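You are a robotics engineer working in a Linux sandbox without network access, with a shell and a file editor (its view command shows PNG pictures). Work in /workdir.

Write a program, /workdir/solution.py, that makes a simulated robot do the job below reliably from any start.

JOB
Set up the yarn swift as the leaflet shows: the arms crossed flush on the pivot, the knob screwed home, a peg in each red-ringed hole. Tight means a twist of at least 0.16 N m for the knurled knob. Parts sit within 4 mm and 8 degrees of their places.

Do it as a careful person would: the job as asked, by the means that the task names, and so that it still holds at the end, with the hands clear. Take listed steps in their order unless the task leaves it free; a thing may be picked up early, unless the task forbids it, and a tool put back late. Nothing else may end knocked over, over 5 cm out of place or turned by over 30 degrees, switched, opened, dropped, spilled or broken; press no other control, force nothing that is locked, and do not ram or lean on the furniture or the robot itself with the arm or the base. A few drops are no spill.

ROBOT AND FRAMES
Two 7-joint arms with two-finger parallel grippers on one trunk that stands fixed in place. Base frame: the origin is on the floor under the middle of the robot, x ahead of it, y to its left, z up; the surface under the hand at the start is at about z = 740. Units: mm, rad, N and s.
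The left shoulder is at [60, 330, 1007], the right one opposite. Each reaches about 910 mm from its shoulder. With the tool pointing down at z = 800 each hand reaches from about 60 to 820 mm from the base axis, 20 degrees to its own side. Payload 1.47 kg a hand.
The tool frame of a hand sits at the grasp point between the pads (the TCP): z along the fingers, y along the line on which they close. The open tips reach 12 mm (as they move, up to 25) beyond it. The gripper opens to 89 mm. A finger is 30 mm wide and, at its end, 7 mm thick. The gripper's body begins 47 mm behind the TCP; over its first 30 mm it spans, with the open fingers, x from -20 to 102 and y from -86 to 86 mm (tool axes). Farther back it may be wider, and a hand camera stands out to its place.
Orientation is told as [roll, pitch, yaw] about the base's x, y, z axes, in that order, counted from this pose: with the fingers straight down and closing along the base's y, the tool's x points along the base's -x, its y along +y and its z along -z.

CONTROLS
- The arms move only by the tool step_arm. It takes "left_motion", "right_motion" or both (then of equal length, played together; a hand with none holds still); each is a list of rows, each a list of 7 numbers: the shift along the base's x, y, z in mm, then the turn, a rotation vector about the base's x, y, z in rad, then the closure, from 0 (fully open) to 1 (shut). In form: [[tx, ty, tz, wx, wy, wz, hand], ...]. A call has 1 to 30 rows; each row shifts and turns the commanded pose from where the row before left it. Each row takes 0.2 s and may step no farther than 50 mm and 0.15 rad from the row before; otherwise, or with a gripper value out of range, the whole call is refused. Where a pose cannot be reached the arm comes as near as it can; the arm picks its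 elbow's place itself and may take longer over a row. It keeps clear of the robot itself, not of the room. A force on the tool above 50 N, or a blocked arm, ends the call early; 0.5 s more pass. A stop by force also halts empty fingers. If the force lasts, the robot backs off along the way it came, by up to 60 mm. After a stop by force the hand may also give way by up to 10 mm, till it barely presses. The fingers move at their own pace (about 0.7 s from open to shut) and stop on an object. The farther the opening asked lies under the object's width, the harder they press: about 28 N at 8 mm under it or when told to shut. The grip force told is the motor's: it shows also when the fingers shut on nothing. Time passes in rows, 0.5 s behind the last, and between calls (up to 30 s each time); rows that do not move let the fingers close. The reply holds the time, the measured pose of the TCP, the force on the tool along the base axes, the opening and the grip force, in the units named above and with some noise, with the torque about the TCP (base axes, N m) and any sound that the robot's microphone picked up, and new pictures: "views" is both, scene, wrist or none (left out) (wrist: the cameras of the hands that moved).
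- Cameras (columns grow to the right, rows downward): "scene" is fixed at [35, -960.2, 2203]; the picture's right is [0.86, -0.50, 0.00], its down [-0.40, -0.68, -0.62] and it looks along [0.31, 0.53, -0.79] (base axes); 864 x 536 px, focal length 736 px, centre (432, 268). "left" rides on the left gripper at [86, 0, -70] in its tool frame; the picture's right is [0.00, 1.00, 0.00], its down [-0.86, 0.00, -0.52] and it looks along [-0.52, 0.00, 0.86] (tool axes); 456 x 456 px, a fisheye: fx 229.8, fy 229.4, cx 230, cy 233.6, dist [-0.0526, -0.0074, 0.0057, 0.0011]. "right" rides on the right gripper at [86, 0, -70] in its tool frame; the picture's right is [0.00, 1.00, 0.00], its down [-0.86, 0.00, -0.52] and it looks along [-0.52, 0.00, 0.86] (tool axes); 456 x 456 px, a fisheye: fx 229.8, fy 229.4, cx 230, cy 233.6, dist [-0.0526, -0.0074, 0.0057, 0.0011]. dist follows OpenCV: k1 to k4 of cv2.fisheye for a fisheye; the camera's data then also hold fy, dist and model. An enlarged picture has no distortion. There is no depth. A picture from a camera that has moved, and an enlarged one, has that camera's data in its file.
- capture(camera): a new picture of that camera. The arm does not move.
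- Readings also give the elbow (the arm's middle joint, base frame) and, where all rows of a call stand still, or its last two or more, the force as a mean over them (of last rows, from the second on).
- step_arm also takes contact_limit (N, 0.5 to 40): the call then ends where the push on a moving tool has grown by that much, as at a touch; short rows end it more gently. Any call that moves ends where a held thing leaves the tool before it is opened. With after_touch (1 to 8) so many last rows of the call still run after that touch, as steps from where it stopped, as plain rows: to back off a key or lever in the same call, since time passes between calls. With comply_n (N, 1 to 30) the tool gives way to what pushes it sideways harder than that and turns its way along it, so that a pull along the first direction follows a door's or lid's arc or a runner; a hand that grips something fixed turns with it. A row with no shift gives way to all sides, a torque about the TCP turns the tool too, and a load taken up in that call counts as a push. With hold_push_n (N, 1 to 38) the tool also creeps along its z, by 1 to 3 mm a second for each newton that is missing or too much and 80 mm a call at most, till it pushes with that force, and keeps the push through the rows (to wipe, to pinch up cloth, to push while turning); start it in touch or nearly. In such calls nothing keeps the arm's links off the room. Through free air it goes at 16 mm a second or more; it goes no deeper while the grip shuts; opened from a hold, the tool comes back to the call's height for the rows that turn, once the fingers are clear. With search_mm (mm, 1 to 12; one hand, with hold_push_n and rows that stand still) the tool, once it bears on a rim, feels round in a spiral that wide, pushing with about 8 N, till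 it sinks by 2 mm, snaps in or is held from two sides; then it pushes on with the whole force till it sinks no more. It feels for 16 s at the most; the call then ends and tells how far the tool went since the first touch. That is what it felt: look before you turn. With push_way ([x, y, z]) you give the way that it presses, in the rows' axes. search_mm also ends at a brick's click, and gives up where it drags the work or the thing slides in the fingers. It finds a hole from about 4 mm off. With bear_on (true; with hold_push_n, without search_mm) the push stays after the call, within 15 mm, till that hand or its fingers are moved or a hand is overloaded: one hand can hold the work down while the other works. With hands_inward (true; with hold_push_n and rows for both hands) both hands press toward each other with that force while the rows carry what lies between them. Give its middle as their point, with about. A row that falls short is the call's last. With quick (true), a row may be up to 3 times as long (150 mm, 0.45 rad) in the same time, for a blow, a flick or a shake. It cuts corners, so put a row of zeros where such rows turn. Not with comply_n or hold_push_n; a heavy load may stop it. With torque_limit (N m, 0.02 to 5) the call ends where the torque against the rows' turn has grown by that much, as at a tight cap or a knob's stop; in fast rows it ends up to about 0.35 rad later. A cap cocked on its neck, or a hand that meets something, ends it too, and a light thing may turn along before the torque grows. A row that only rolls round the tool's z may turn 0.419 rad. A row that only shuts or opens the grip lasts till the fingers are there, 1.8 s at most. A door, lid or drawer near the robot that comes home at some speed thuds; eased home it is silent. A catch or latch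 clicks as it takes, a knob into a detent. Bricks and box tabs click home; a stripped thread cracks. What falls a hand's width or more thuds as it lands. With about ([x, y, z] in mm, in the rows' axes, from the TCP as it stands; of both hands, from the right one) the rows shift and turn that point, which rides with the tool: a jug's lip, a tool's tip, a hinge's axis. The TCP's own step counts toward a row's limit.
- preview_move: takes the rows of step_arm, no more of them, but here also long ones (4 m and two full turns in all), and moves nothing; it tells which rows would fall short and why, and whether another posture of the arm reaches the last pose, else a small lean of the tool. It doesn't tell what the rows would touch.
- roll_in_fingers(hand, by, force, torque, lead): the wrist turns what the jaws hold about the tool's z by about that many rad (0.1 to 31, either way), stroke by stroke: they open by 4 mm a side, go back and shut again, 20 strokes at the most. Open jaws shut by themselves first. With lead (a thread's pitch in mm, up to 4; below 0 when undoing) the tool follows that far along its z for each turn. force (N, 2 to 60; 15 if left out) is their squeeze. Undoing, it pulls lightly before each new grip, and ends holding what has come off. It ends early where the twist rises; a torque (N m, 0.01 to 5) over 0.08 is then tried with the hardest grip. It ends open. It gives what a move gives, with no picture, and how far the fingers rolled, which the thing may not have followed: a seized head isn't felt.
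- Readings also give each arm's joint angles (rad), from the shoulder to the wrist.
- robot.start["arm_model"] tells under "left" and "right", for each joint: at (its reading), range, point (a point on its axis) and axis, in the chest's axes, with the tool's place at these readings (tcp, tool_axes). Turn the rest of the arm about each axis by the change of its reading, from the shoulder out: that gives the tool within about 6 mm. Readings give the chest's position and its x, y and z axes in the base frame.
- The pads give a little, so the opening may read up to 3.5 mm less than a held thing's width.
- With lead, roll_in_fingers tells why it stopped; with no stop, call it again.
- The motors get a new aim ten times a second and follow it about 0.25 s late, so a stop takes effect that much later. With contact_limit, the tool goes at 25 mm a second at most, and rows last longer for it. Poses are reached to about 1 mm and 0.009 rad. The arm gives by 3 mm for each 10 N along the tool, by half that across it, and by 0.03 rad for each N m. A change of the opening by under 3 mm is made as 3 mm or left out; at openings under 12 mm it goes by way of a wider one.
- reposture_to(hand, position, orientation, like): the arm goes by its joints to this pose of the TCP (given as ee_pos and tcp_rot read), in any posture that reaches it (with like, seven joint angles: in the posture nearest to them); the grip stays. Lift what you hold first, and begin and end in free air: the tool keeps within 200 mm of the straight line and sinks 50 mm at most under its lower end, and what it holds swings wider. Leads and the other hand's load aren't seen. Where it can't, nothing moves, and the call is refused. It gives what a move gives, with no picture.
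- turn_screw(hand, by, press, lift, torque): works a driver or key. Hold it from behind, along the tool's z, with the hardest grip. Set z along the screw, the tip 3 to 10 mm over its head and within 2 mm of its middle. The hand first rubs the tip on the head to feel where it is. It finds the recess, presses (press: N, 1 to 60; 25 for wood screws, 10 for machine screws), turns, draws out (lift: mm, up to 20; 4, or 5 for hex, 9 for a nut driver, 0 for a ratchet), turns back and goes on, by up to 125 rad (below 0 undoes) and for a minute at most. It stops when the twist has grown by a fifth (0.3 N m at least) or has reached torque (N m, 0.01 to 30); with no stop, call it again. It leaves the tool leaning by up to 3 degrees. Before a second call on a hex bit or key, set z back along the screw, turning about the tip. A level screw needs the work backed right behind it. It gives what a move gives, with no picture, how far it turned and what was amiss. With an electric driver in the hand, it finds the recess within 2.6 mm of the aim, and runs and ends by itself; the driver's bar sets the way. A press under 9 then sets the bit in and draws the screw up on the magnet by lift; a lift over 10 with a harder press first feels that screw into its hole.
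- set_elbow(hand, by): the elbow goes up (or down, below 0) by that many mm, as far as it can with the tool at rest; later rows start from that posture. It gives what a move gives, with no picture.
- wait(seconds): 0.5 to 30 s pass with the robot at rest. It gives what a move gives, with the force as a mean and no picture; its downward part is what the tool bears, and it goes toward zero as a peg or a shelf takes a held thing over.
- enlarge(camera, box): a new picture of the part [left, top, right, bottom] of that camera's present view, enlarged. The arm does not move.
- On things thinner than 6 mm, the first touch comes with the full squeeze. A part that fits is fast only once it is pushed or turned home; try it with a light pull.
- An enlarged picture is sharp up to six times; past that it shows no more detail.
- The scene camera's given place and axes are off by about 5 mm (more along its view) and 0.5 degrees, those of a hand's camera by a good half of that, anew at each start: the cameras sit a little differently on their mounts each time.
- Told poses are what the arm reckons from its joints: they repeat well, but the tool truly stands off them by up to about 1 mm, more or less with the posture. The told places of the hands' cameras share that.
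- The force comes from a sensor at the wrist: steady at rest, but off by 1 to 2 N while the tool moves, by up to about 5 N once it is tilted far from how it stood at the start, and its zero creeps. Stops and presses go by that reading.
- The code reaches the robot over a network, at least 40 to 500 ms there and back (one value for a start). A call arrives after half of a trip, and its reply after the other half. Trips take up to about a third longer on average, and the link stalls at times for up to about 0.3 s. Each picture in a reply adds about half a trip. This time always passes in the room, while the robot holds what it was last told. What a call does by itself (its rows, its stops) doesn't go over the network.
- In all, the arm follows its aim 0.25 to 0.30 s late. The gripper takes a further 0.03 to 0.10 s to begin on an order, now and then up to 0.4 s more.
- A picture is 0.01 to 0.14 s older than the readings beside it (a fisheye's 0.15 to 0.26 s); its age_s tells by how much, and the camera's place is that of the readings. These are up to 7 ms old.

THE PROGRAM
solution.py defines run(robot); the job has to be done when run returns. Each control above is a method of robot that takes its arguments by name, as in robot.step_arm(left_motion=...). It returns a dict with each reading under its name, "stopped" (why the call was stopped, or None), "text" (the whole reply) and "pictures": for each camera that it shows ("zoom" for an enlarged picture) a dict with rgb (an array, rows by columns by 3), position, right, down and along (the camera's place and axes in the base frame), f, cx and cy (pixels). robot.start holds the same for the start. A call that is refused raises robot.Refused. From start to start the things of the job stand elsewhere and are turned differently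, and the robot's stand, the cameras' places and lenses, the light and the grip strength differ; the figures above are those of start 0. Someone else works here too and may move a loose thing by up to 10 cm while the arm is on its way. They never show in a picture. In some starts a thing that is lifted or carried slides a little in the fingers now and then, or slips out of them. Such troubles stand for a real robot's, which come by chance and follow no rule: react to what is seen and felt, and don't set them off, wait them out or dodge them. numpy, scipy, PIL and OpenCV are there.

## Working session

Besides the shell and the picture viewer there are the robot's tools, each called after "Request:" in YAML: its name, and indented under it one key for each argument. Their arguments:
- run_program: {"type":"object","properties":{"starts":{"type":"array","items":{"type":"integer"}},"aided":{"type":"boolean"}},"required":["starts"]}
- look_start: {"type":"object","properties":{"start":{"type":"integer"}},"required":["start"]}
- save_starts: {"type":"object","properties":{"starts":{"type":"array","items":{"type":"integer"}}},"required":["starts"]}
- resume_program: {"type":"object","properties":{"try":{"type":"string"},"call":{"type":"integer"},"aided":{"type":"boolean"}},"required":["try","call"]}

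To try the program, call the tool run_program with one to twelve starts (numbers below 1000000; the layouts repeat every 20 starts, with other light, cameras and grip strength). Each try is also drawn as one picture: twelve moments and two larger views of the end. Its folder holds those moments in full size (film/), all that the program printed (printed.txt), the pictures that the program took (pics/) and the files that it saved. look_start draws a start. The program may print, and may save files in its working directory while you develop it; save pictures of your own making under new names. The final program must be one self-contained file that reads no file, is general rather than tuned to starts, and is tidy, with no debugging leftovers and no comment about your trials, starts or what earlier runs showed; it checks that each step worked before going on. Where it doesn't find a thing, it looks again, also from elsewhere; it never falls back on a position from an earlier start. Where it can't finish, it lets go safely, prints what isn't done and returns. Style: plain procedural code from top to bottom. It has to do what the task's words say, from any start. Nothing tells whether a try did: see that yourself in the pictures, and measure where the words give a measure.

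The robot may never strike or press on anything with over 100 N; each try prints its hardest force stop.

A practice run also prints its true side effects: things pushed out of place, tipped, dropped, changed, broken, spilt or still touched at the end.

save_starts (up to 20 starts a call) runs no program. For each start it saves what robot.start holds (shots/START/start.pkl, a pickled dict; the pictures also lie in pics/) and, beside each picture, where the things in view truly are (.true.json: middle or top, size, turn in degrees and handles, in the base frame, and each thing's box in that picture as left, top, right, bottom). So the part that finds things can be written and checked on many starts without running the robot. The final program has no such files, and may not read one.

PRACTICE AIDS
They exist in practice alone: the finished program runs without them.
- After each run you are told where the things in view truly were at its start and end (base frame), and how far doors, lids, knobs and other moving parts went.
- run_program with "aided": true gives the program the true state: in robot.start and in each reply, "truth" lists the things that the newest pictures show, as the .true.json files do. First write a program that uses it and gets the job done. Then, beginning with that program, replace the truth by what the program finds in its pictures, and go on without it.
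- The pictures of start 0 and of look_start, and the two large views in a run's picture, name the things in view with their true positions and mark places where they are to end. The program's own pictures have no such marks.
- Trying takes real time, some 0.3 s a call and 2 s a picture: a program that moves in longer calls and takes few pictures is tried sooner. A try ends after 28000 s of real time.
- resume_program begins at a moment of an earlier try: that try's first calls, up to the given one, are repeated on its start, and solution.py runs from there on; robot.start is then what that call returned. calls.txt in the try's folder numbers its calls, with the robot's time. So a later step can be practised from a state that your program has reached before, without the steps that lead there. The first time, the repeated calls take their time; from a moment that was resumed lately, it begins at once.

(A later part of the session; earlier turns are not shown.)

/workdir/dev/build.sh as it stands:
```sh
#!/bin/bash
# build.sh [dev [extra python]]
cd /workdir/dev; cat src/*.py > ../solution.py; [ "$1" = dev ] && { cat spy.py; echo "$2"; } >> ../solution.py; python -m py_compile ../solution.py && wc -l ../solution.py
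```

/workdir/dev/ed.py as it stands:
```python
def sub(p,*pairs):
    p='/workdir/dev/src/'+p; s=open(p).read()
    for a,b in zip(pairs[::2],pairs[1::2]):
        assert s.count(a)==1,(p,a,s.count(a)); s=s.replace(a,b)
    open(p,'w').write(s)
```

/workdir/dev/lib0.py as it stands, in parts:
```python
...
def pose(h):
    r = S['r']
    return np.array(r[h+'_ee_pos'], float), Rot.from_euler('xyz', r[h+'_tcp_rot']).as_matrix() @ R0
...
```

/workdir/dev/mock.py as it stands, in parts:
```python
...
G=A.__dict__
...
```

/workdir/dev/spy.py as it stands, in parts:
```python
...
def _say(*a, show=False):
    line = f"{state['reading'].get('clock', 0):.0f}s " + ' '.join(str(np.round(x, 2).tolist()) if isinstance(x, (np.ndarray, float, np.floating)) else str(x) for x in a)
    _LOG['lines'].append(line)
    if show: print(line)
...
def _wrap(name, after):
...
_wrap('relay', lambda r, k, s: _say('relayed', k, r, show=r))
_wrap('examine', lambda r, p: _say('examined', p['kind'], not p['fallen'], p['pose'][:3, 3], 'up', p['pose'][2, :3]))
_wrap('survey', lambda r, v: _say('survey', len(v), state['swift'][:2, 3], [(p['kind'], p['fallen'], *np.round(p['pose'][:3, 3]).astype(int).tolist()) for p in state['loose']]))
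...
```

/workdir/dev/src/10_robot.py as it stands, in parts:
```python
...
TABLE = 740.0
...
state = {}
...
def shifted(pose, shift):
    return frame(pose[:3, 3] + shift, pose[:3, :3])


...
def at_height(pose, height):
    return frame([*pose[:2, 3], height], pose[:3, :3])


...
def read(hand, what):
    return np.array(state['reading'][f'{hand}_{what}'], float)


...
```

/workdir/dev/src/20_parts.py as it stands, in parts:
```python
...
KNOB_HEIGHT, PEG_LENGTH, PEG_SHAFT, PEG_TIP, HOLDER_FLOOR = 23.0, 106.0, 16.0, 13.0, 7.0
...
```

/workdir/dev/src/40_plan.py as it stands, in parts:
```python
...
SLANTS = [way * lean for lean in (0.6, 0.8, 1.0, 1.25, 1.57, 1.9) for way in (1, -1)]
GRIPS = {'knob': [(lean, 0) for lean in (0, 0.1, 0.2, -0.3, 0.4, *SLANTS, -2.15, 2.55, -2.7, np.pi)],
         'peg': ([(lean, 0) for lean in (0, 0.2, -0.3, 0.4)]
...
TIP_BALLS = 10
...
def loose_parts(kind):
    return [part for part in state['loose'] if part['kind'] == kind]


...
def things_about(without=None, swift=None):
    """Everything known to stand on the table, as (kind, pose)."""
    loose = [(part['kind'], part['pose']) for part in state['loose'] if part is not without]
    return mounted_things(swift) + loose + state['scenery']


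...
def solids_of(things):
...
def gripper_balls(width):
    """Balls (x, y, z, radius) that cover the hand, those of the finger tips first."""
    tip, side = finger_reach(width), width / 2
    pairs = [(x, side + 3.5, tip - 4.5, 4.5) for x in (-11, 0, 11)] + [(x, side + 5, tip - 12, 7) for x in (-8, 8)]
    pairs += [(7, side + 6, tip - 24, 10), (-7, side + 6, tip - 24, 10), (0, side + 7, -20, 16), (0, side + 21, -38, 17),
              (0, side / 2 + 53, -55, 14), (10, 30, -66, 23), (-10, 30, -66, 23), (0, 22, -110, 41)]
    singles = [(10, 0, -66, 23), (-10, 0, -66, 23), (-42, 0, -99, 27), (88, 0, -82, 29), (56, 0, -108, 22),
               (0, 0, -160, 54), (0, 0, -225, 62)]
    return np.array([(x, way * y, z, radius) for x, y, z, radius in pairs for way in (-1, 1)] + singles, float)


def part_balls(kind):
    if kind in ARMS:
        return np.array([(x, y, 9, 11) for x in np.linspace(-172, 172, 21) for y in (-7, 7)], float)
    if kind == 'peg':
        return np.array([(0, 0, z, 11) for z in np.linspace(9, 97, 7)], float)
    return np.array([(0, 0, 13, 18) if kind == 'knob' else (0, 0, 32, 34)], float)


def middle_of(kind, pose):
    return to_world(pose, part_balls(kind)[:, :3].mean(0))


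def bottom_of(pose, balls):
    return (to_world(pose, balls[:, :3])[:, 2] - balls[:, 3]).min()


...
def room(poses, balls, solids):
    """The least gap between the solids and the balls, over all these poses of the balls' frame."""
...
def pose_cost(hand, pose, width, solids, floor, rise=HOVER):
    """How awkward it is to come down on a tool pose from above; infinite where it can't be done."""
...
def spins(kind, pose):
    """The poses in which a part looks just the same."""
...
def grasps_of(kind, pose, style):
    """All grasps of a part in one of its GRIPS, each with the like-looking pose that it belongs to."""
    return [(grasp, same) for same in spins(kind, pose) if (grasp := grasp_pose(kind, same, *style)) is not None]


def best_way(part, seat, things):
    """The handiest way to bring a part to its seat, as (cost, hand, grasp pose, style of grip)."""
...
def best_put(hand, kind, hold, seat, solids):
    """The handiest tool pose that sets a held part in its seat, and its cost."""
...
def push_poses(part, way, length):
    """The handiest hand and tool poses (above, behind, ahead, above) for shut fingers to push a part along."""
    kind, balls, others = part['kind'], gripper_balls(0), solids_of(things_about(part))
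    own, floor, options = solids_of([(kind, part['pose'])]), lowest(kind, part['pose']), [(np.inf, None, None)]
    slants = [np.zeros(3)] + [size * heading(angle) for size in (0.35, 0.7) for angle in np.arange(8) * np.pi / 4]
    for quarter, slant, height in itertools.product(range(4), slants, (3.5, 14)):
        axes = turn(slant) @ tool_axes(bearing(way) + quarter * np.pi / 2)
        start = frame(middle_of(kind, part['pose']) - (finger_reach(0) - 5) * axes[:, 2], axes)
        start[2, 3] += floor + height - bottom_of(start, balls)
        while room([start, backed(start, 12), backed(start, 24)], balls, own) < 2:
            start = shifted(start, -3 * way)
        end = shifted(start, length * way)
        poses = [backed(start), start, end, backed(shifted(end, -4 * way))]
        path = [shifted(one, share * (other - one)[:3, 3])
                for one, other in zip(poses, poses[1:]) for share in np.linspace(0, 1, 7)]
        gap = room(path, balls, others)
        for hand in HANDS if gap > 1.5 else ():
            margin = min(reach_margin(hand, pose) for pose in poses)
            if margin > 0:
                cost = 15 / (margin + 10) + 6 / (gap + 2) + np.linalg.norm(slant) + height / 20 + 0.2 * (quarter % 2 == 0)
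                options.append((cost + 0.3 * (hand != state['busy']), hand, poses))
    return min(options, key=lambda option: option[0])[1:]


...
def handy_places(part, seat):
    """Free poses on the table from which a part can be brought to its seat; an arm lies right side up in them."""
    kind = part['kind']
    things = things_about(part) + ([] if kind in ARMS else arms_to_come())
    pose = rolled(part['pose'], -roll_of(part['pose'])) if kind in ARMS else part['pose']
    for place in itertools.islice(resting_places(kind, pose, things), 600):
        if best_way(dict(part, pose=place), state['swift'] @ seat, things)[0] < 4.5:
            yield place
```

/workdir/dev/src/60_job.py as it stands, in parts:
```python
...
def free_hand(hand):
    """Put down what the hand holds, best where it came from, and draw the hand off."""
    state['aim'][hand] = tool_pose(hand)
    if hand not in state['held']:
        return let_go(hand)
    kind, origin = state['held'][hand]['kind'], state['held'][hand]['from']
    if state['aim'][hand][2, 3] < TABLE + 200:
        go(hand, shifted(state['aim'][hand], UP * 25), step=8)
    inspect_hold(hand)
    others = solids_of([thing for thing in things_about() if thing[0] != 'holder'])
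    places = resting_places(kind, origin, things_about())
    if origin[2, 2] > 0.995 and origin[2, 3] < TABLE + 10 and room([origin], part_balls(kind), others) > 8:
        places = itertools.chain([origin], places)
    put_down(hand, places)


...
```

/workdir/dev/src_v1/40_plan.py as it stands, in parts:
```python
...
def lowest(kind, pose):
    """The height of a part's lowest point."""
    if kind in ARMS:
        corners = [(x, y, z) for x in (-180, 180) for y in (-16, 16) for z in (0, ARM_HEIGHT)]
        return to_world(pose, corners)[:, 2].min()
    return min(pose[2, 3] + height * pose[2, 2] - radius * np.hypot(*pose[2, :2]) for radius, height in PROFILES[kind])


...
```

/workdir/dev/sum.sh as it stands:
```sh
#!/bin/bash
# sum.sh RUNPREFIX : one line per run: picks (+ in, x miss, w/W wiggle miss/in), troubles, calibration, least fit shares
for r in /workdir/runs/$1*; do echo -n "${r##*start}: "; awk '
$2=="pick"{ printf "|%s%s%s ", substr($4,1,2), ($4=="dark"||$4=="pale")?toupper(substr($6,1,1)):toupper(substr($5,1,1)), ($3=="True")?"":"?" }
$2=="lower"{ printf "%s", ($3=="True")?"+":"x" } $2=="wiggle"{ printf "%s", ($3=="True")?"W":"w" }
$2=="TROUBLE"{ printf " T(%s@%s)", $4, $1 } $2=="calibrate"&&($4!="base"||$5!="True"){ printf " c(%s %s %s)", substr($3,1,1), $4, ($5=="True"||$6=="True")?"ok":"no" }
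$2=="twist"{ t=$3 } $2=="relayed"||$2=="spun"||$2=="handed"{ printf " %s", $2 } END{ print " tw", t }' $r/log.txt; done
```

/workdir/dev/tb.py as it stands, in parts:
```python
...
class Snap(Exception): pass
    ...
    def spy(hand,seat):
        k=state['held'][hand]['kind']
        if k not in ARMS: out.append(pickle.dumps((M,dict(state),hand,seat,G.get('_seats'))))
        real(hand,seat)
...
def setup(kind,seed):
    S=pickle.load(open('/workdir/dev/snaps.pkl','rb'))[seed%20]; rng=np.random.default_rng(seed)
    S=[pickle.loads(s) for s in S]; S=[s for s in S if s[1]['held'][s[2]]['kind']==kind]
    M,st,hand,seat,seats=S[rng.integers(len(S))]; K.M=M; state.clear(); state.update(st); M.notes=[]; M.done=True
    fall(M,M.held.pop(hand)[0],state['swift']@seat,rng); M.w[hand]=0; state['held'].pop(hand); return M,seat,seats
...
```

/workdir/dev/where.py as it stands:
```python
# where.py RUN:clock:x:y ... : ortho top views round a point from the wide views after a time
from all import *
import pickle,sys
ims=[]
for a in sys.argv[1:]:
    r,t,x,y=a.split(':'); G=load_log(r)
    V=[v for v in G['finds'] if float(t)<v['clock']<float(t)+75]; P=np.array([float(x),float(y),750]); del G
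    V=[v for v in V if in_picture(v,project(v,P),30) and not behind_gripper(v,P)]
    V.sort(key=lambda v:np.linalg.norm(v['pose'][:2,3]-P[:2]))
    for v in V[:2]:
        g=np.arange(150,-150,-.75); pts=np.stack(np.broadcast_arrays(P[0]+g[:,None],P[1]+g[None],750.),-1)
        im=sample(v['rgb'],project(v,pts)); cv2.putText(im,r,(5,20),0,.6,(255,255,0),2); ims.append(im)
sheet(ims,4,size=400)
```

```bash
cd /workdir/dev; export OMP_NUM_THREADS=1; ps aux | grep -E "tb.py|mock.py" | grep -v grep | cut -c1-200; python - <<'E'
from ed import sub
sub('40_plan.py',"""    pairs += [(7, side + 6, tip - 24, 10), (-7, side + 6, tip - 24, 10), (0, side + 7, -20, 16), (0, side + 21, -38, 17),
              (0, side / 2 + 53, -55, 14), (10, 30, -66, 23), (-10, 30, -66, 23), (0, 22, -110, 41)]
""","""    pairs += [(x, side + 6, tip - 24, 10) for x in (-7, 7)] + [(0, side + 7, -20, 16), (0, side + 21, -38, 17)]
    pairs += [(0, side / 2 + 53, -55, 14), (10, 30, -66, 23), (-10, 30, -66, 23), (0, 22, -110, 41)]
""","""                cost = 15 / (margin + 10) + 6 / (gap + 2) + np.linalg.norm(slant) + height / 20 + 0.2 * (quarter % 2 == 0)
                options.append((cost + 0.3 * (hand != state['busy']), hand, poses))
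""","""                cost = 15 / (margin + 10) + 6 / (gap + 2) + np.linalg.norm(slant) + height / 20
                options.append((cost + 0.2 * (quarter % 2 == 0) + 0.3 * (hand != state['busy']), hand, poses))
""")
E
cat /tmp/a.txt | cut -c1-200; python - <<'E'
s=open('/workdir/dev/spy.py').read()
s=s.replace("_wrap('examine'","_wrap('push_clear', lambda r, k: _say('pushed', k, show=True))\n_wrap('helpful_push', lambda r, k: _say('push plan', r[1], *[p[:3, 3] for p in r[2]]))\n_wrap('examine'")
open('/workdir/dev/spy.py','w').write(s)
s=open('/workdir/dev/sum.sh').read().replace('$2=="spun"','$2=="spun"||$2=="pushed"'); open('/workdir/dev/sum.sh','w').write(s)
E
(timeout 200 python tb.py k 0 25 | cut -c1-200 &  timeout 200 python tb.py k 25 50 | cut -c1-200; wait); ./build.sh dev "$(python rdrops.py kg)"
```

```text
agent    16036  0.0  0.0   7696  3276 ?        S    12:37   0:00 timeout 3000 python tb.py k 0 60
...........................................23 OK 7 445s/15s ['shoved peg to [ 493. -104.]', 'HIT peg with hand in set_in/sight_seat/travel'] Trouble: the peg is not where it was seen.
......
failed 0
1962 ../solution.py
```

```bash
cd /workdir/dev; export OMP_NUM_THREADS=1; kill 16038; (timeout 100 python tb.py k 0 25 -v | cut -c1-120 | tail -3 &  timeout 100 python tb.py k 50 60 -v | cut -c1-120 | tail -3; wait)
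```

```text
4 OK 0s ['fell knob [ 542. -290.] up 0.6 gap 47'] 
5 OK 0s ['fell knob [427. -48.] up 0.0 gap 65'] 
6 OK 0s ['fell knob [ 743. -156.] up 1.0 gap 45'] 
52 OK 0s ['fell knob [612. 483.] up 0.6 gap 34'] 
53 OK 0s ['fell knob [ 399. -223.] up 0.0 gap 45', 'HIT knob with hand in free_hand/let_go/set_fingers'] 
54 OK 0s ['fell knob [ 818. -409.] up 0.6 gap 63'] 
```

```bash
cd /workdir/dev; export OMP_NUM_THREADS=1; (timeout 150 python tb3.py k7 | cut -c1-150 | head -12 &  timeout 150 python tb3.py k55 | cut -c1-150 | head -12; wait)
```

```text
k7 ['fell knob [ 672. -258.] up -1.0 gap 21'] base [646. -89.]
  relay 15.6s False [([672.0, -258.0], -1.0)]
  helpful_spin 3.0s 0.00 [([672.0, -258.0], -1.0)]
  push_clear 0.3s  [([657.0, -231.0], -1.0)]
  relay 15.1s False [([657.0, -231.0], -1.0)]
  helpful_spin 2.9s 0.00 [([657.0, -231.0], -1.0)]
  push_clear 0.3s  [([627.0, -231.0], -1.0)]
  relay 14.8s False [([627.0, -231.0], -1.0)]
  helpful_spin 2.6s 0.00 [([627.0, -231.0], -1.0)]
  push_clear 0.5s  [([659.0, -231.0], -1.0)]
  relay 14.3s False [([659.0, -231.0], -1.0)]
  helpful_spin 2.7s 0.00 [([659.0, -231.0], -1.0)]
k55 ['fell knob [ 713. -130.] up -1.0 gap 93'] base [555. -22.]
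  relay 19.8s False [([713.0, -130.0], -1.0)]
  helpful_spin 3.5s 0.00 [([713.0, -130.0], -1.0)]
  push_clear 0.4s  [([685.0, -147.0], -1.0)]
  relay 19.6s False [([685.0, -147.0], -1.0)]
  helpful_spin 3.1s 0.00 [([685.0, -147.0], -1.0)]
  push_clear 0.3s  [([685.0, -177.0], -1.0)]
  relay 17.8s False [([685.0, -177.0], -1.0)]
  helpful_spin 3.8s 0.00 [([685.0, -177.0], -1.0)]
  push_clear 0.3s  [([685.0, -146.0], -1.0)]
  relay 17.9s False [([685.0, -146.0], -1.0)]
  helpful_spin 3.2s 0.00 [([685.0, -146.0], -1.0)]
```

```bash
cd /workdir/dev; export OMP_NUM_THREADS=1; cat > /tmp/d.py <<'E'
import sys; sys.path.insert(0,'/workdir/dev')
from tb import *
M,seat,seats=setup('knob',55); G['recover'](); part=loose_parts('knob')[0]; G['examine'](part)
things=things_about(part); sol=solids_of(things)
H=list(itertools.islice(handy_places(part,seat),30))
for lean in (-2.15,-2.25,-2.35,2.55,2.45,-2.7):
    gs=grasps_of('knob',part['pose'],(lean,0)); c=[pose_cost('right',g,47,sol,740) for g,_ in gs]; print(lean,len(gs),np.isfinite(c).sum())
    if gs:
        g,p=gs[int(np.argmin(c))]; hold=np.linalg.inv(g)@p; print('   pick z',g[2,3].round(),'zz',g[2,2].round(2),'low',(bottom_of(g,gripper_balls(47)[TIP_BALLS:])-740).round(1), 'puts',sum(np.isfinite(best_put('right','knob',hold,h,sol)[0]) for h in H))
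        for q in spins('knob',H[0])[::5]:
            t=q@np.linalg.inv(hold); print('      put zz',t[2,2].round(2),'z',t[2,3].round(),'low',(bottom_of(t,gripper_balls(47)[TIP_BALLS:])-740).round(1),'tips',(bottom_of(t,gripper_balls(47)[:TIP_BALLS])-740).round(1))
E
python /tmp/d.py
```

```text
-2.15 24 0
   pick z 767.0 zz -0.55 low 11.9 puts 0
      put zz 0.84 z 746.0 low -244.0 tips 4.2
      put zz -0.84 z 767.0 low 14.1 tips 1.0
-2.25 24 2
   pick z 768.0 zz -0.63 low 13.4 puts 0
      put zz 0.78 z 747.0 low -230.0 tips 3.6
      put zz -0.78 z 766.0 low 5.9 tips 0.5
-2.35 24 4
   pick z 769.0 zz -0.7 low 14.8 puts 0
      put zz 0.71 z 748.0 low -214.2 tips 3.1
      put zz -0.71 z 766.0 low -7.0 tips 0.1
2.55 24 3
   pick z 770.0 zz -0.83 low 16.8 puts 0
      put zz -0.56 z 764.0 low 8.3 tips -0.4
      put zz 0.56 z 750.0 low -177.7 tips 2.3
2.45 24 1
   pick z 770.0 zz -0.77 low 7.7 puts 0
      put zz -0.64 z 765.0 low 9.8 tips -0.2
      put zz 0.64 z 749.0 low -196.7 tips 2.7
-2.7 24 10
   pick z 770.0 zz -0.9 low 17.9 puts 0
      put zz 0.43 z 751.0 low -146.8 tips 1.9
      put zz -0.43 z 762.0 low -51.5 tips -0.4
```

```bash
cd /workdir/dev; export OMP_NUM_THREADS=1; python - <<'E'
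from ed import sub
sub('40_plan.py',"*SLANTS, -2.15, 2.55, -2.7, np.pi)]","*SLANTS, -2.25, 2.45, -2.7, np.pi)]",
'''    """Free poses on the table from which a part can be brought to its seat; an arm lies right side up in them."""
''','''    """Free poses on the table from which a part can be brought to its seat; an arm lies right side up in them.
    For a knob on its crown, any pose on its side is a step ahead."""
''',
"""        if best_way(dict(part, pose=place), state['swift'] @ seat, things)[0] < 4.5:""","""        if pose[2, 2] < -0.5 or best_way(dict(part, pose=place), state['swift'] @ seat, things)[0] < 4.5:""")
E
(timeout 250 python tb3.py k7 k1 | cut -c1-150 | head -22 &  timeout 250 python tb3.py k55 | cut -c1-150 | head -12; wait)
```

```text
k55 ['fell knob [ 713. -130.] up -1.0 gap 93'] base [555. -22.]
  pick_up 0.0s True [([713.0, -130.0], -1.0)]
  relay 0.5s True [([720.0, -120.0], 0.0)]
  pick_up 0.0s True [([720.0, -120.0], 0.0)]
  relay 0.6s True [([720.0, -120.0], -0.0)]
  pick_up 0.0s True [([720.0, -120.0], -0.0)]
   []
k7 ['fell knob [ 672. -258.] up -1.0 gap 21'] base [646. -89.]
  relay 6.0s False [([672.0, -258.0], -1.0)]
  helpful_spin 3.0s 0.00 [([672.0, -258.0], -1.0)]
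  push_clear 0.3s  [([657.0, -231.0], -1.0)]
  relay 5.8s False [([657.0, -231.0], -1.0)]
  helpful_spin 2.5s 0.00 [([657.0, -231.0], -1.0)]
  push_clear 0.3s  [([627.0, -231.0], -1.0)]
  relay 6.4s False [([627.0, -231.0], -1.0)]
  helpful_spin 2.8s 0.00 [([627.0, -231.0], -1.0)]
  push_clear 0.4s  [([659.0, -231.0], -1.0)]
  relay 5.6s False [([659.0, -231.0], -1.0)]
  helpful_spin 2.6s 0.00 [([659.0, -231.0], -1.0)]
  push_clear 0.3s  [([629.0, -231.0], -1.0)]
  relay 6.4s False [([629.0, -231.0], -1.0)]
  helpful_spin 2.8s 0.00 [([629.0, -231.0], -1.0)]
  push_clear 0.4s  [([661.0, -231.0], -1.0)]
  relay 5.6s False [([661.0, -231.0], -1.0)]
  helpful_spin 2.6s 0.00 [([661.0, -231.0], -1.0)]
  push_clear 0.3s  [([631.0, -231.0], -1.0)]
  relay 6.4s False [([631.0, -231.0], -1.0)]
  helpful_spin 2.6s 0.00 [([631.0, -231.0], -1.0)]
  push_clear 0.4s  [([663.0, -231.0], -1.0)]
```

```bash
cd /workdir/dev; export OMP_NUM_THREADS=1; python - <<'E'
from ed import sub
sub('40_plan.py','''    For a knob on its crown, any pose on its side is a step ahead."""''','''    For a knob on its crown, a step ahead is to lie on its side, or where it can be tipped on its side."""''',
"""        if pose[2, 2] < -0.5 or best_way(dict(part, pose=place), state['swift'] @ seat, things)[0] < 4.5:
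""","""        if pose[2, 2] < -0.5:
            carried = shifted(pose, (middle_of(kind, place) - middle_of(kind, pose)) * [1, 1, 0])
            if best_way(dict(part, pose=carried), place, things)[0] < 8:
                yield from (place, at_height(carried, TABLE + KNOB_HEIGHT))
        elif best_way(dict(part, pose=place), state['swift'] @ seat, things)[0] < 4.5:
""")
sub('60_job.py',"if origin[2, 2] > 0.995 and origin[2, 3] < TABLE + 10 and room([origin], part_balls(kind), others) > 8:",
"if abs(origin[2, 2]) > 0.995 and lowest(kind, origin) < TABLE + 10 and room([origin], part_balls(kind), others) > 8:")
E
awk 'length>120{print FILENAME": "FNR}' src/*.py; (timeout 500 python tb.py k 0 50 | cut -c1-250 &  timeout 500 python tb.py k 50 100 | cut -c1-250; wait)
```

```text
53 OK 0s ['fell knob [ 399. -223.] up 0.0 gap 45', 'HIT knob with hand in free_hand/let_go/set_fingers'] 
68 OK 1s ['fell knob [586. -76.] up 0.0 gap 39', 'HIT knob with hand in free_hand/let_go/set_fingers'] 
69 OK 0s ['fell knob [ 353. -193.] up 0.6 gap 44', 'HIT knob with hand in free_hand/let_go/set_fingers'] 
87 OK 1s ['fell knob [ 700. -258.] up 0.0 gap 41', 'HIT knob with hand in free_hand/let_go/set_fingers'] 
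failed 0
failed 0
```

```bash
cd /workdir/dev; export OMP_NUM_THREADS=1; (python mock.py none 0 10 & python mock.py none 10 20; wait); ./build.sh dev "$(python rdrops.py kg)"
```

```text
....................1967 ../solution.py
```

Request:
run_program:
  starts: [240,241,242,243,245,246,248,249,251,252]

```text
start 240: the program ran to its end; ended at 712 s after 374 calls; force stops 0; side effects: none; picture: runs/045_start240/film.png
truly, at the start (base frame, mm): swift base middle [557.0, -120.0, 781.0], turned 3.0 degrees; dark swift arm middle [579.0, 132.0, 749.0], turned -173.0 degrees; pale swift arm middle [622.0, 231.0, 749.0], turned 1.0 degrees; yarn peg middle [430.0, -342.0, 800.0], turned -88.0 degrees; yarn peg middle [482.0, -340.0, 800.0], turned -88.0 degrees; yarn peg middle [534.0, -339.0, 800.0], turned -88.0 degrees; yarn peg middle [586.0, -337.0, 800.0], turned -88.0 degrees; knurled knob middle [695.0, -364.0, 751.0], turned 166.0 degrees; peg holder middle [508.0, -340.0, 750.0], turned -88.0 degrees; knob nut middle [408.0, 338.0, 752.0], turned -90.0 degrees; knob nut middle [408.0, 400.0, 752.0], turned -90.0 degrees; basket hoop middle [568.0, 380.0, 747.0], turned 0.0 degrees
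truly, at the end (base frame, mm): swift base middle [557.0, -120.0, 781.0], turned 3.0 degrees; dark swift arm middle [556.0, -120.0, 799.0], turned 142.0 degrees; pale swift arm middle [556.0, -120.0, 799.0], turned -128.0 degrees; yarn peg middle [652.0, -196.0, 848.0], turned -36.0 degrees; yarn peg middle [482.0, -217.0, 848.0], turned -153.0 degrees; yarn peg middle [460.0, -45.0, 848.0], turned -36.0 degrees; yarn peg middle [631.0, -24.0, 848.0], turned -126.0 degrees; knurled knob middle [557.0, -120.0, 820.0], turned 148.0 degrees; felt carrot middle [413.0, 719.0, 798.0], turned -90.0 degrees; felt carrot middle [413.0, 775.0, 798.0], turned -90.0 degrees; basket handle middle [413.0, 560.0, 757.0], turned -90.0 degrees; carrot holder middle [413.0, 775.0, 750.0], turned -90.0 degrees; knob nut middle [408.0, 400.0, 752.0], turned -90.0 degrees; yellow picket middle [512.0, 774.0, 791.0], turned -90.0 degrees; yellow picket middle [556.0, 774.0, 791.0], turned -90.0 degrees; basket base middle [563.0, 585.0, 816.0], turned -90.0 degrees
Trouble: the knob slipped out of the fingers.
287s relayed knob True
Trouble: the peg slipped out of the fingers.
The yarn swift is set up.

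start 241: the program ran to its end; ended at 746 s after 408 calls; force stops 0; side effects: none; picture: runs/045_start241/film.png
truly, at the start (base frame, mm): swift base middle [606.0, -17.0, 781.0], turned 157.0 degrees; dark swift arm middle [631.0, 196.0, 749.0], turned 0.0 degrees; pale swift arm middle [699.0, 297.0, 749.0], turned 6.0 degrees; yarn peg middle [471.0, -220.0, 800.0], turned -91.0 degrees; yarn peg middle [523.0, -221.0, 800.0], turned -91.0 degrees; yarn peg middle [575.0, -221.0, 800.0], turned -91.0 degrees; yarn peg middle [627.0, -222.0, 800.0], turned -91.0 degrees; knurled knob middle [711.0, -271.0, 751.0], turned 47.0 degrees; peg holder middle [549.0, -221.0, 750.0], turned -91.0 degrees; knob nut middle [508.0, 388.0, 752.0], turned -90.0 degrees; knob nut middle [508.0, 450.0, 752.0], turned -90.0 degrees
truly, at the end (base frame, mm): swift base middle [606.0, -18.0, 781.0], turned 157.0 degrees; dark swift arm middle [606.0, -18.0, 799.0], turned 37.0 degrees; pale swift arm middle [606.0, -18.0, 799.0], turned -53.0 degrees; yarn peg middle [703.0, 55.0, 848.0], turned -114.0 degrees; yarn peg middle [680.0, -115.0, 848.0], turned -69.0 degrees; yarn peg middle [508.0, -92.0, 848.0], turned 112.0 degrees; yarn peg middle [532.0, 79.0, 848.0], turned -64.0 degrees; knurled knob middle [606.0, -18.0, 820.0], turned 103.0 degrees; felt carrot middle [513.0, 769.0, 798.0], turned -90.0 degrees; basket handle middle [513.0, 610.0, 757.0], turned -90.0 degrees; felt carrot middle [513.0, 825.0, 798.0], turned -90.0 degrees; knob nut middle [508.0, 450.0, 752.0], turned -90.0 degrees
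Trouble: the knob is not where it was seen.
Trouble: the knob slipped out of the fingers.
Trouble: the peg slipped out of the fingers.
673s relayed peg True
The yarn swift is set up.

start 242: the program ran to its end; ended at 1027 s after 485 calls; force stops 0; side effects: none; picture: runs/045_start242/film.png
truly, at the start (base frame, mm): swift base middle [461.0, -2.0, 781.0], turned 8.0 degrees; dark swift arm middle [530.0, 259.0, 749.0], turned -176.0 degrees; pale swift arm middle [497.0, 163.0, 749.0], turned 11.0 degrees; yarn peg middle [314.0, -159.0, 800.0], turned -125.0 degrees; yarn peg middle [356.0, -189.0, 800.0], turned -125.0 degrees; yarn peg middle [399.0, -219.0, 800.0], turned -125.0 degrees; yarn peg middle [441.0, -249.0, 800.0], turned -125.0 degrees; knurled knob middle [645.0, -211.0, 751.0], turned -24.0 degrees; peg holder middle [377.0, -204.0, 750.0], turned -125.0 degrees; knob nut middle [358.0, 438.0, 752.0], turned -90.0 degrees; basket hoop middle [518.0, 480.0, 747.0], turned 0.0 degrees; knob nut middle [358.0, 500.0, 752.0], turned -90.0 degrees
truly, at the end (base frame, mm): swift base middle [460.0, -2.0, 781.0], turned 8.0 degrees; dark swift arm middle [461.0, -3.0, 799.0], turned -179.0 degrees; pale swift arm middle [461.0, -3.0, 799.0], turned 93.0 degrees; yarn peg middle [456.0, 119.0, 848.0], turned -78.0 degrees; yarn peg middle [583.0, 0.0, 848.0], turned -168.0 degrees; yarn peg middle [339.0, -5.0, 848.0], turned -154.0 degrees; yarn peg middle [467.0, -124.0, 848.0], turned -78.0 degrees; knurled knob middle [460.0, -2.0, 820.0], turned -1.0 degrees; basket base middle [513.0, 685.0, 816.0], turned -90.0 degrees; basket hoop middle [518.0, 480.0, 747.0], turned 0.0 degrees
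Trouble: the knob slipped out of the fingers.
Trouble: the peg slipped out of the fingers.
667s pushed peg
708s pushed peg
Trouble: no loose peg was found.
910s spun 0.3 now -177.71
951s relayed peg True
The yarn swift is set up.

start 243: the program ran to its end; ended at 736 s after 381 calls; force stops 0; side effects: none; picture: runs/045_start243/film.png
truly, at the start (base frame, mm): swift base middle [337.0, 72.0, 781.0], turned 126.0 degrees; dark swift arm middle [471.0, 244.0, 749.0], turned -2.0 degrees; pale swift arm middle [473.0, 342.0, 749.0], turned -9.0 degrees; yarn peg middle [343.0, -200.0, 800.0], turned -79.0 degrees; yarn peg middle [394.0, -190.0, 800.0], turned -79.0 degrees; yarn peg middle [445.0, -180.0, 800.0], turned -79.0 degrees; yarn peg middle [497.0, -170.0, 800.0], turned -79.0 degrees; knurled knob middle [583.0, -85.0, 751.0], turned -77.0 degrees; peg holder middle [420.0, -185.0, 750.0], turned -79.0 degrees; knob nut middle [358.0, 438.0, 752.0], turned -90.0 degrees; leaflet middle [747.0, -21.0, 873.0], turned -87.0 degrees; basket hoop middle [518.0, 480.0, 747.0], turned 0.0 degrees; knob nut middle [358.0, 500.0, 752.0], turned -90.0 degrees
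truly, at the end (base frame, mm): swift base middle [337.0, 71.0, 781.0], turned 126.0 degrees; dark swift arm middle [338.0, 71.0, 799.0], turned 38.0 degrees; pale swift arm middle [338.0, 71.0, 799.0], turned -52.0 degrees; yarn peg middle [242.0, -3.0, 848.0], turned 19.0 degrees; yarn peg middle [435.0, 146.0, 848.0], turned 35.0 degrees; yarn peg middle [412.0, -25.0, 848.0], turned 14.0 degrees; yarn peg middle [263.0, 168.0, 848.0], turned -56.0 degrees; knurled knob middle [337.0, 71.0, 820.0], turned 0.0 degrees; knob nut middle [358.0, 438.0, 752.0], turned -90.0 degrees; knob nut middle [358.0, 500.0, 752.0], turned -90.0 degrees
Trouble: the knob slipped out of the fingers.
Trouble: the knob is not where it was seen.
Trouble: the peg slipped out of the fingers.
Trouble: no clear way for the hand.
Trouble: no clear way for the hand.
Trouble: no clear way for the hand.
The yarn swift is set up.

start 245: the program ran to its end; ended at 787 s after 356 calls; force stops 0; side effects: none; picture: runs/045_start245/film.png
truly, at the start (base frame, mm): swift base middle [638.0, 85.0, 781.0], turned 37.0 degrees; dark swift arm middle [530.0, 289.0, 749.0], turned -5.0 degrees; pale swift arm middle [589.0, 392.0, 749.0], turned 0.0 degrees; yarn peg middle [465.0, -207.0, 800.0], turned -83.0 degrees; yarn peg middle [517.0, -201.0, 800.0], turned -83.0 degrees; yarn peg middle [568.0, -194.0, 800.0], turned -83.0 degrees; yarn peg middle [620.0, -188.0, 800.0], turned -83.0 degrees; knurled knob middle [376.0, -98.0, 751.0], turned -51.0 degrees; knob nut middle [408.0, 488.0, 752.0], turned -90.0 degrees; basket hoop middle [568.0, 530.0, 747.0], turned 0.0 degrees; knob nut middle [408.0, 550.0, 752.0], turned -90.0 degrees
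truly, at the end (base frame, mm): swift base middle [638.0, 85.0, 781.0], turned 37.0 degrees; dark swift arm middle [639.0, 85.0, 799.0], turned 55.0 degrees; pale swift arm middle [639.0, 85.0, 799.0], turned -37.0 degrees; yarn peg middle [710.0, 184.0, 848.0], turned -117.0 degrees; yarn peg middle [541.0, 159.0, 848.0], turned -15.0 degrees; yarn peg middle [736.0, 12.0, 848.0], turned -75.0 degrees; yarn peg middle [569.0, -14.0, 848.0], turned -42.0 degrees; knurled knob middle [638.0, 85.0, 820.0], turned -14.0 degrees; knob nut middle [408.0, 550.0, 752.0], turned -90.0 degrees; basket handle middle [413.0, 710.0, 757.0], turned -90.0 degrees; knob nut middle [408.0, 488.0, 752.0], turned -90.0 degrees; felt carrot middle [413.0, 869.0, 798.0], turned -90.0 degrees; felt carrot middle [413.0, 925.0, 798.0], turned -90.0 degrees
Trouble: the knob slipped out of the fingers.
Trouble: the peg slipped out of the fingers.
704s spun 0.15 now 55.0
The yarn swift is set up.

start 246: the program ran to its end; ended at 715 s after 354 calls; force stops 0; side effects: none; picture: runs/045_start246/film.png
truly, at the start (base frame, mm): swift base middle [596.0, 72.0, 781.0], turned 162.0 degrees; dark swift arm middle [655.0, 244.0, 749.0], turned -8.0 degrees; pale swift arm middle [740.0, 385.0, 749.0], turned 174.0 degrees; yarn peg middle [499.0, -137.0, 800.0], turned -81.0 degrees; yarn peg middle [550.0, -129.0, 800.0], turned -81.0 degrees; yarn peg middle [602.0, -121.0, 800.0], turned -81.0 degrees; yarn peg middle [653.0, -113.0, 800.0], turned -81.0 degrees; knurled knob middle [758.0, -197.0, 751.0], turned 6.0 degrees; knob nut middle [508.0, 488.0, 752.0], turned -90.0 degrees; knob nut middle [508.0, 550.0, 752.0], turned -90.0 degrees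; basket hoop middle [668.0, 530.0, 747.0], turned 0.0 degrees; basket handle middle [513.0, 710.0, 757.0], turned -90.0 degrees
truly, at the end (base frame, mm): swift base middle [596.0, 72.0, 781.0], turned 162.0 degrees; dark swift arm middle [596.0, 73.0, 799.0], turned -52.0 degrees; pale swift arm middle [596.0, 73.0, 799.0], turned -144.0 degrees; yarn peg middle [695.0, 145.0, 848.0], turned -135.0 degrees; yarn peg middle [522.0, 170.0, 848.0], turned -43.0 degrees; yarn peg middle [498.0, 1.0, 848.0], turned 150.0 degrees; yarn peg middle [671.0, -23.0, 848.0], turned -59.0 degrees; knurled knob middle [596.0, 72.0, 820.0], turned 13.0 degrees; knob nut middle [508.0, 550.0, 752.0], turned -90.0 degrees; basket handle middle [513.0, 710.0, 757.0], turned -90.0 degrees; knob nut middle [508.0, 488.0, 752.0], turned -90.0 degrees
Trouble: the knob slipped out of the fingers.
Trouble: the peg slipped out of the fingers.
653s spun -0.15 now 128.34
The yarn swift is set up.

start 248: the program ran to its end; ended at 897 s after 427 calls; force stops 0; side effects: none; picture: runs/045_start248/film.png
truly, at the start (base frame, mm): swift base middle [449.0, -82.0, 781.0], turned -59.0 degrees; dark swift arm middle [462.0, 193.0, 749.0], turned 1.0 degrees; pale swift arm middle [521.0, 281.0, 749.0], turned 6.0 degrees; yarn peg middle [359.0, -309.0, 800.0], turned -81.0 degrees; yarn peg middle [411.0, -301.0, 800.0], turned -81.0 degrees; yarn peg middle [462.0, -293.0, 800.0], turned -81.0 degrees; yarn peg middle [513.0, -285.0, 800.0], turned -81.0 degrees; knurled knob middle [604.0, -104.0, 751.0], turned -163.0 degrees; peg holder middle [436.0, -297.0, 750.0], turned -81.0 degrees; knob nut middle [358.0, 388.0, 752.0], turned -90.0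 degrees
truly, at the end (base frame, mm): swift base middle [449.0, -82.0, 781.0], turned -59.0 degrees; dark swift arm middle [449.0, -83.0, 799.0], turned 14.0 degrees; pale swift arm middle [449.0, -82.0, 799.0], turned -75.0 degrees; yarn peg middle [481.0, -200.0, 848.0], turned -149.0 degrees; yarn peg middle [330.0, -111.0, 848.0], turned 22.0 degrees; yarn peg middle [567.0, -54.0, 848.0], turned 23.0 degrees; yarn peg middle [418.0, 36.0, 848.0], turned -67.0 degrees; knurled knob middle [449.0, -82.0, 820.0], turned -114.0 degrees; basket handle middle [363.0, 610.0, 757.0], turned -90.0 degrees; knob nut middle [358.0, 450.0, 752.0], turned -90.0 degrees; knob nut middle [358.0, 388.0, 752.0], turned -90.0 degrees; basket base middle [513.0, 635.0, 816.0], turned -90.0 degrees; yellow picket middle [506.0, 824.0, 791.0], turned -90.0 degrees
Trouble: the knob slipped out of the fingers.
335s spun -0.3 now 29.79
Trouble: the knob is not where it was seen.
442s spun -0.3 now 13.75
Trouble: the peg slipped out of the fingers.
The yarn swift is set up.

start 249: the program ran to its end; ended at 850 s after 394 calls; force stops 0; side effects: none; picture: runs/045_start249/film.png
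truly, at the start (base frame, mm): swift base middle [541.0, -70.0, 781.0], turned -153.0 degrees; dark swift arm middle [480.0, 116.0, 749.0], turned -5.0 degrees; pale swift arm middle [644.0, 290.0, 749.0], turned 1.0 degrees; yarn peg middle [429.0, -281.0, 800.0], turned -81.0 degrees; yarn peg middle [480.0, -273.0, 800.0], turned -81.0 degrees; yarn peg middle [532.0, -265.0, 800.0], turned -81.0 degrees; yarn peg middle [583.0, -258.0, 800.0], turned -81.0 degrees; knurled knob middle [348.0, -174.0, 751.0], turned 86.0 degrees; peg holder middle [506.0, -269.0, 750.0], turned -81.0 degrees; basket hoop middle [518.0, 430.0, 747.0], turned 0.0 degrees; knob nut middle [358.0, 388.0, 752.0], turned -90.0 degrees; knob nut middle [358.0, 450.0, 752.0], turned -90.0 degrees; leaflet middle [818.0, -88.0, 873.0], turned -89.0 degrees
truly, at the end (base frame, mm): swift base middle [541.0, -70.0, 781.0], turned -153.0 degrees; dark swift arm middle [541.0, -70.0, 799.0], turned 37.0 degrees; pale swift arm middle [541.0, -70.0, 799.0], turned -51.0 degrees; yarn peg middle [617.0, -165.0, 848.0], turned -42.0 degrees; yarn peg middle [444.0, -144.0, 848.0], turned 27.0 degrees; yarn peg middle [464.0, 26.0, 848.0], turned -56.0 degrees; yarn peg middle [638.0, 4.0, 848.0], turned -151.0 degrees; knurled knob middle [541.0, -70.0, 820.0], turned 124.0 degrees; basket handle middle [363.0, 610.0, 757.0], turned -90.0 degrees; knob nut middle [358.0, 450.0, 752.0], turned -90.0 degrees; carrot holder middle [363.0, 825.0, 750.0], turned -90.0 degrees; knob nut middle [358.0, 388.0, 752.0], turned -90.0 degrees; basket base middle [513.0, 635.0, 816.0], turned -90.0 degrees; yellow picket middle [506.0, 824.0, 791.0], turned -90.0 degrees
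Trouble: the knob slipped out of the fingers.
Trouble: the peg slipped out of the fingers.
723s spun -0.15 now 38.96
768s relayed peg True
The yarn swift is set up.

start 251: the program ran to its end; ended at 999 s after 520 calls; force stops 0; side effects: none; picture: runs/045_start251/film.png
truly, at the start (base frame, mm): swift base middle [578.0, 55.0, 781.0], turned 64.0 degrees; dark swift arm middle [514.0, 208.0, 749.0], turned -4.0 degrees; pale swift arm middle [670.0, 379.0, 749.0], turned 162.0 degrees; yarn peg middle [483.0, -97.0, 800.0], turned -90.0 degrees; yarn peg middle [535.0, -97.0, 800.0], turned -90.0 degrees; yarn peg middle [587.0, -97.0, 800.0], turned -90.0 degrees; yarn peg middle [639.0, -97.0, 800.0], turned -90.0 degrees; knurled knob middle [656.0, -171.0, 751.0], turned -16.0 degrees; peg holder middle [561.0, -97.0, 750.0], turned -90.0 degrees; knob nut middle [408.0, 488.0, 752.0], turned -90.0 degrees
truly, at the end (base frame, mm): swift base middle [578.0, 55.0, 781.0], turned 64.0 degrees; dark swift arm middle [578.0, 55.0, 799.0], turned 37.0 degrees; pale swift arm middle [577.0, 55.0, 799.0], turned 128.0 degrees; yarn peg middle [675.0, 128.0, 848.0], turned -143.0 degrees; yarn peg middle [566.0, -60.0, 750.0], turned -88.0 degrees; yarn peg middle [503.0, 152.0, 848.0], turned -54.0 degrees; yarn peg middle [481.0, -19.0, 848.0], turned 6.0 degrees; knurled knob middle [578.0, 55.0, 820.0], turned 52.0 degrees; knob nut middle [408.0, 550.0, 752.0], turned -90.0 degrees; basket handle middle [413.0, 710.0, 757.0], turned -90.0 degrees; knob nut middle [408.0, 488.0, 752.0], turned -90.0 degrees; felt carrot middle [413.0, 869.0, 798.0], turned -90.0 degrees; felt carrot middle [413.0, 925.0, 798.0],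 turned -90.0 degrees
Trouble: the knob is not where it was seen.
Trouble: the knob slipped out of the fingers.
Trouble: the peg slipped out of the fingers.
Trouble: no hand can bring the peg to its place.
Trouble: no hand can bring the peg to its place.
Trouble: no hand can bring the peg to its place.
Trouble: no hand can bring the peg to its place.
Trouble: no hand can bring the peg to its place.
Trouble: no hand can bring the peg to its place.
Giving up: still in trouble after 6 attempts.
Not done: 1 peg not in place.

start 252: the program ran to its end; ended at 1112 s after 546 calls; force stops 0; side effects: none; picture: runs/045_start252/film.png
truly, at the start (base frame, mm): swift base middle [548.0, 367.0, 781.0], turned -159.0 degrees; dark swift arm middle [301.0, 635.0, 749.0], turned -144.0 degrees; pale swift arm middle [447.0, 550.0, 749.0], turned 39.0 degrees; yarn peg middle [614.0, 215.0, 800.0], turned -48.0 degrees; yarn peg middle [653.0, 250.0, 800.0], turned -48.0 degrees; yarn peg middle [691.0, 285.0, 800.0], turned -48.0 degrees; yarn peg middle [730.0, 319.0, 800.0], turned -48.0 degrees; knurled knob middle [630.0, 504.0, 751.0], turned 40.0 degrees; leaflet middle [758.0, 676.0, 873.0], turned -42.0 degrees; knob nut middle [120.0, 669.0, 752.0], turned -45.0 degrees; peg holder middle [672.0, 267.0, 750.0], turned -48.0 degrees
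truly, at the end (base frame, mm): swift base middle [549.0, 367.0, 781.0], turned -159.0 degrees; dark swift arm middle [549.0, 367.0, 799.0], turned -173.0 degrees; pale swift arm middle [549.0, 367.0, 799.0], turned -83.0 degrees; yarn peg middle [535.0, 488.0, 848.0], turned -71.0 degrees; yarn peg middle [428.0, 351.0, 848.0], turned -176.0 degrees; yarn peg middle [671.0, 383.0, 848.0], turned -161.0 degrees; yarn peg middle [631.0, 307.0, 750.0], turned 116.0 degrees; knurled knob middle [549.0, 367.0, 820.0], turned -126.0 degrees; basket hoop middle [203.0, 812.0, 747.0], turned 45.0 degrees
Trouble: the pale arm slipped out of the fingers.
Trouble: the knob slipped out of the fingers.
384s relayed knob True
424s relayed knob True
Trouble: the peg slipped out of the fingers.
Trouble: no hand can bring the peg to its place.
Trouble: no hand can bring the peg to its place.
Trouble: no hand can bring the peg to its place.
Trouble: no hand can bring the peg to its place.
Trouble: no hand can bring the peg to its place.
Giving up: still in trouble after 6 attempts.
Not done: 1 peg not in place.
```

```bash
cd /workdir/dev; export OMP_NUM_THREADS=1; ./sum.sh 045; grep -h -E "DROPPED peg|examined peg|no clear" ../runs/045_start{243,251,252,242}/log.txt | head -24; python where.py 045_start251:$(grep "DROPPED peg" ../runs/045_start251/log.txt | cut -ds -f1):566:-60 045_start252:$(grep "DROPPED peg" ../runs/045_start252/log.txt | cut -ds -f1):631:307 045_start242:$(grep "DROPPED peg" ../runs/045_start242/log.txt | cut -ds -f1):400:-130 045_start242:708:400:-130
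```

```text
240: |daL +|paL +|knR  T(sight_seat@190s)|knR + relayed|knR +|peR +|peR +|peR  T(sight_seat@562s)|peR +|peR + tw 0.29
241: |daL +|paL xW T(pick_up@155s)|knR  T(sight_seat@227s)|knR +|peL +|peR +|peR  T(sight_seat@537s)|peR +|peL + relayed|peL + tw 0.28
242: |daL xW|paR +|knR  T(sight_seat@200s)|knR +|peR  T(sight_seat@461s)|peL +|peL +|peL + relayed pushed relayed pushed T(mount@708s) relayed spun|peL + relayed|peR + tw 0.25
243: |daR +|paL +|knL  T(sight_seat@194s) T(pick_up@253s)|knR +|peR +|peR  T(sight_seat@534s)|peR +|peR +|peL + tw 0.25
245: |daL +|paL +|knL  T(sight_seat@204s)|knL +|peL +|peL +|peL +|peR  T(sight_seat@619s) relayed spun|peR + tw 0.22
246: |daL xW|paL xW|knR  T(sight_seat@182s)|knR +|peL +|peL +|peR +|peR  T(sight_seat@551s) relayed spun|peR + tw 0.21
248: |daR +|paL xwxW|knR  T(sight_seat@233s) relayed spun T(pick_up@338s) relayed spun|knR +|peR +|peR +|peR +|peR  T(sight_seat@756s)|peL + tw 0.27
249: |daR xW|paL xW|knL  T(sight_seat@232s)|knL +|peR +|peR +|peR  T(sight_seat@594s)|peR + relayed spun|peR + relayed|peR + tw 0.21
251: |daL +|paL + T(pick_up@168s)|knR  T(sight_seat@249s)|knR +|peR +|peL +|peL  T(sight_seat@592s)|peR + relayed T(helpful_push@679s) relayed T(helpful_push@739s) relayed T(helpful_push@800s) relayed T(helpful_push@862s) relayed T(helpful_push@924s) relayed T(helpful_push@986s) tw 0.28
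252: |daL + T(go@136s)|paL xwxW|knL  T(sight_seat@278s)|knL + relayed|knL + relayed|knL +|peL +|peL +|peL +|peL  T(go@780s) relayed T(helpful_push@845s) relayed T(helpful_push@909s) relayed T(helpful_push@972s) relayed T(helpful_push@1037s) relayed T(helpful_push@1101s) tw 0.24
532s DROPPED peg [456.9, -143.1, 886.2]
591s examined peg True [489.55, -142.49, 747.81] up [1.0, 0.0, 0.03]
590s DROPPED peg [497.7, -42.7, 931.0]
648s examined peg True [512.82, -61.39, 745.64] up [1.0, 0.0, 0.05]
739s examined peg True [512.73, -61.47, 745.65] up [1.0, 0.0, 0.05]
800s examined peg True [512.73, -61.48, 747.01] up [1.0, -0.0, 0.04]
862s examined peg True [512.58, -61.77, 746.97] up [1.0, -0.0, 0.04]
924s examined peg True [512.6, -61.75, 746.74] up [1.0, 0.0, 0.04]
986s examined peg True [512.88, -61.62, 746.38] up [1.0, 0.0, 0.05]
845s examined peg True [678.15, 331.39, 748.19] up [1.0, -0.0, 0.03]
909s examined peg True [678.01, 331.38, 747.8] up [1.0, 0.0, 0.04]
972s examined peg True [677.91, 331.68, 747.78] up [1.0, 0.0, 0.04]
1037s examined peg True [678.12, 331.32, 747.84] up [1.0, 0.0, 0.04]
1101s examined peg True [677.87, 331.33, 747.68] up [1.0, 0.0, 0.04]
460s DROPPED peg [440.5, -248.9, 925.1]
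522s examined peg True [426.51, -103.56, 745.0] up [1.0, 0.0, 0.06]
671s examined peg True [400.98, -111.76, 747.76] up [1.0, 0.0, 0.03]
872s examined peg True [337.55, -114.24, 746.35] up [1.0, 0.0, 0.03]
954s examined peg True [509.18, -106.8, 747.6] up [1.0, -0.0, 0.02]Traceback (most recent call last):
  File "/workdir/dev/where.py", line 7, in <module>
    V=[v for v in G['finds'] if float(t)<v['clock']<float(t)+75]; P=np.array([float(x),float(y),750]); del G
                                ~~~~~^^^
ValueError: could not convert string to float: ''
```

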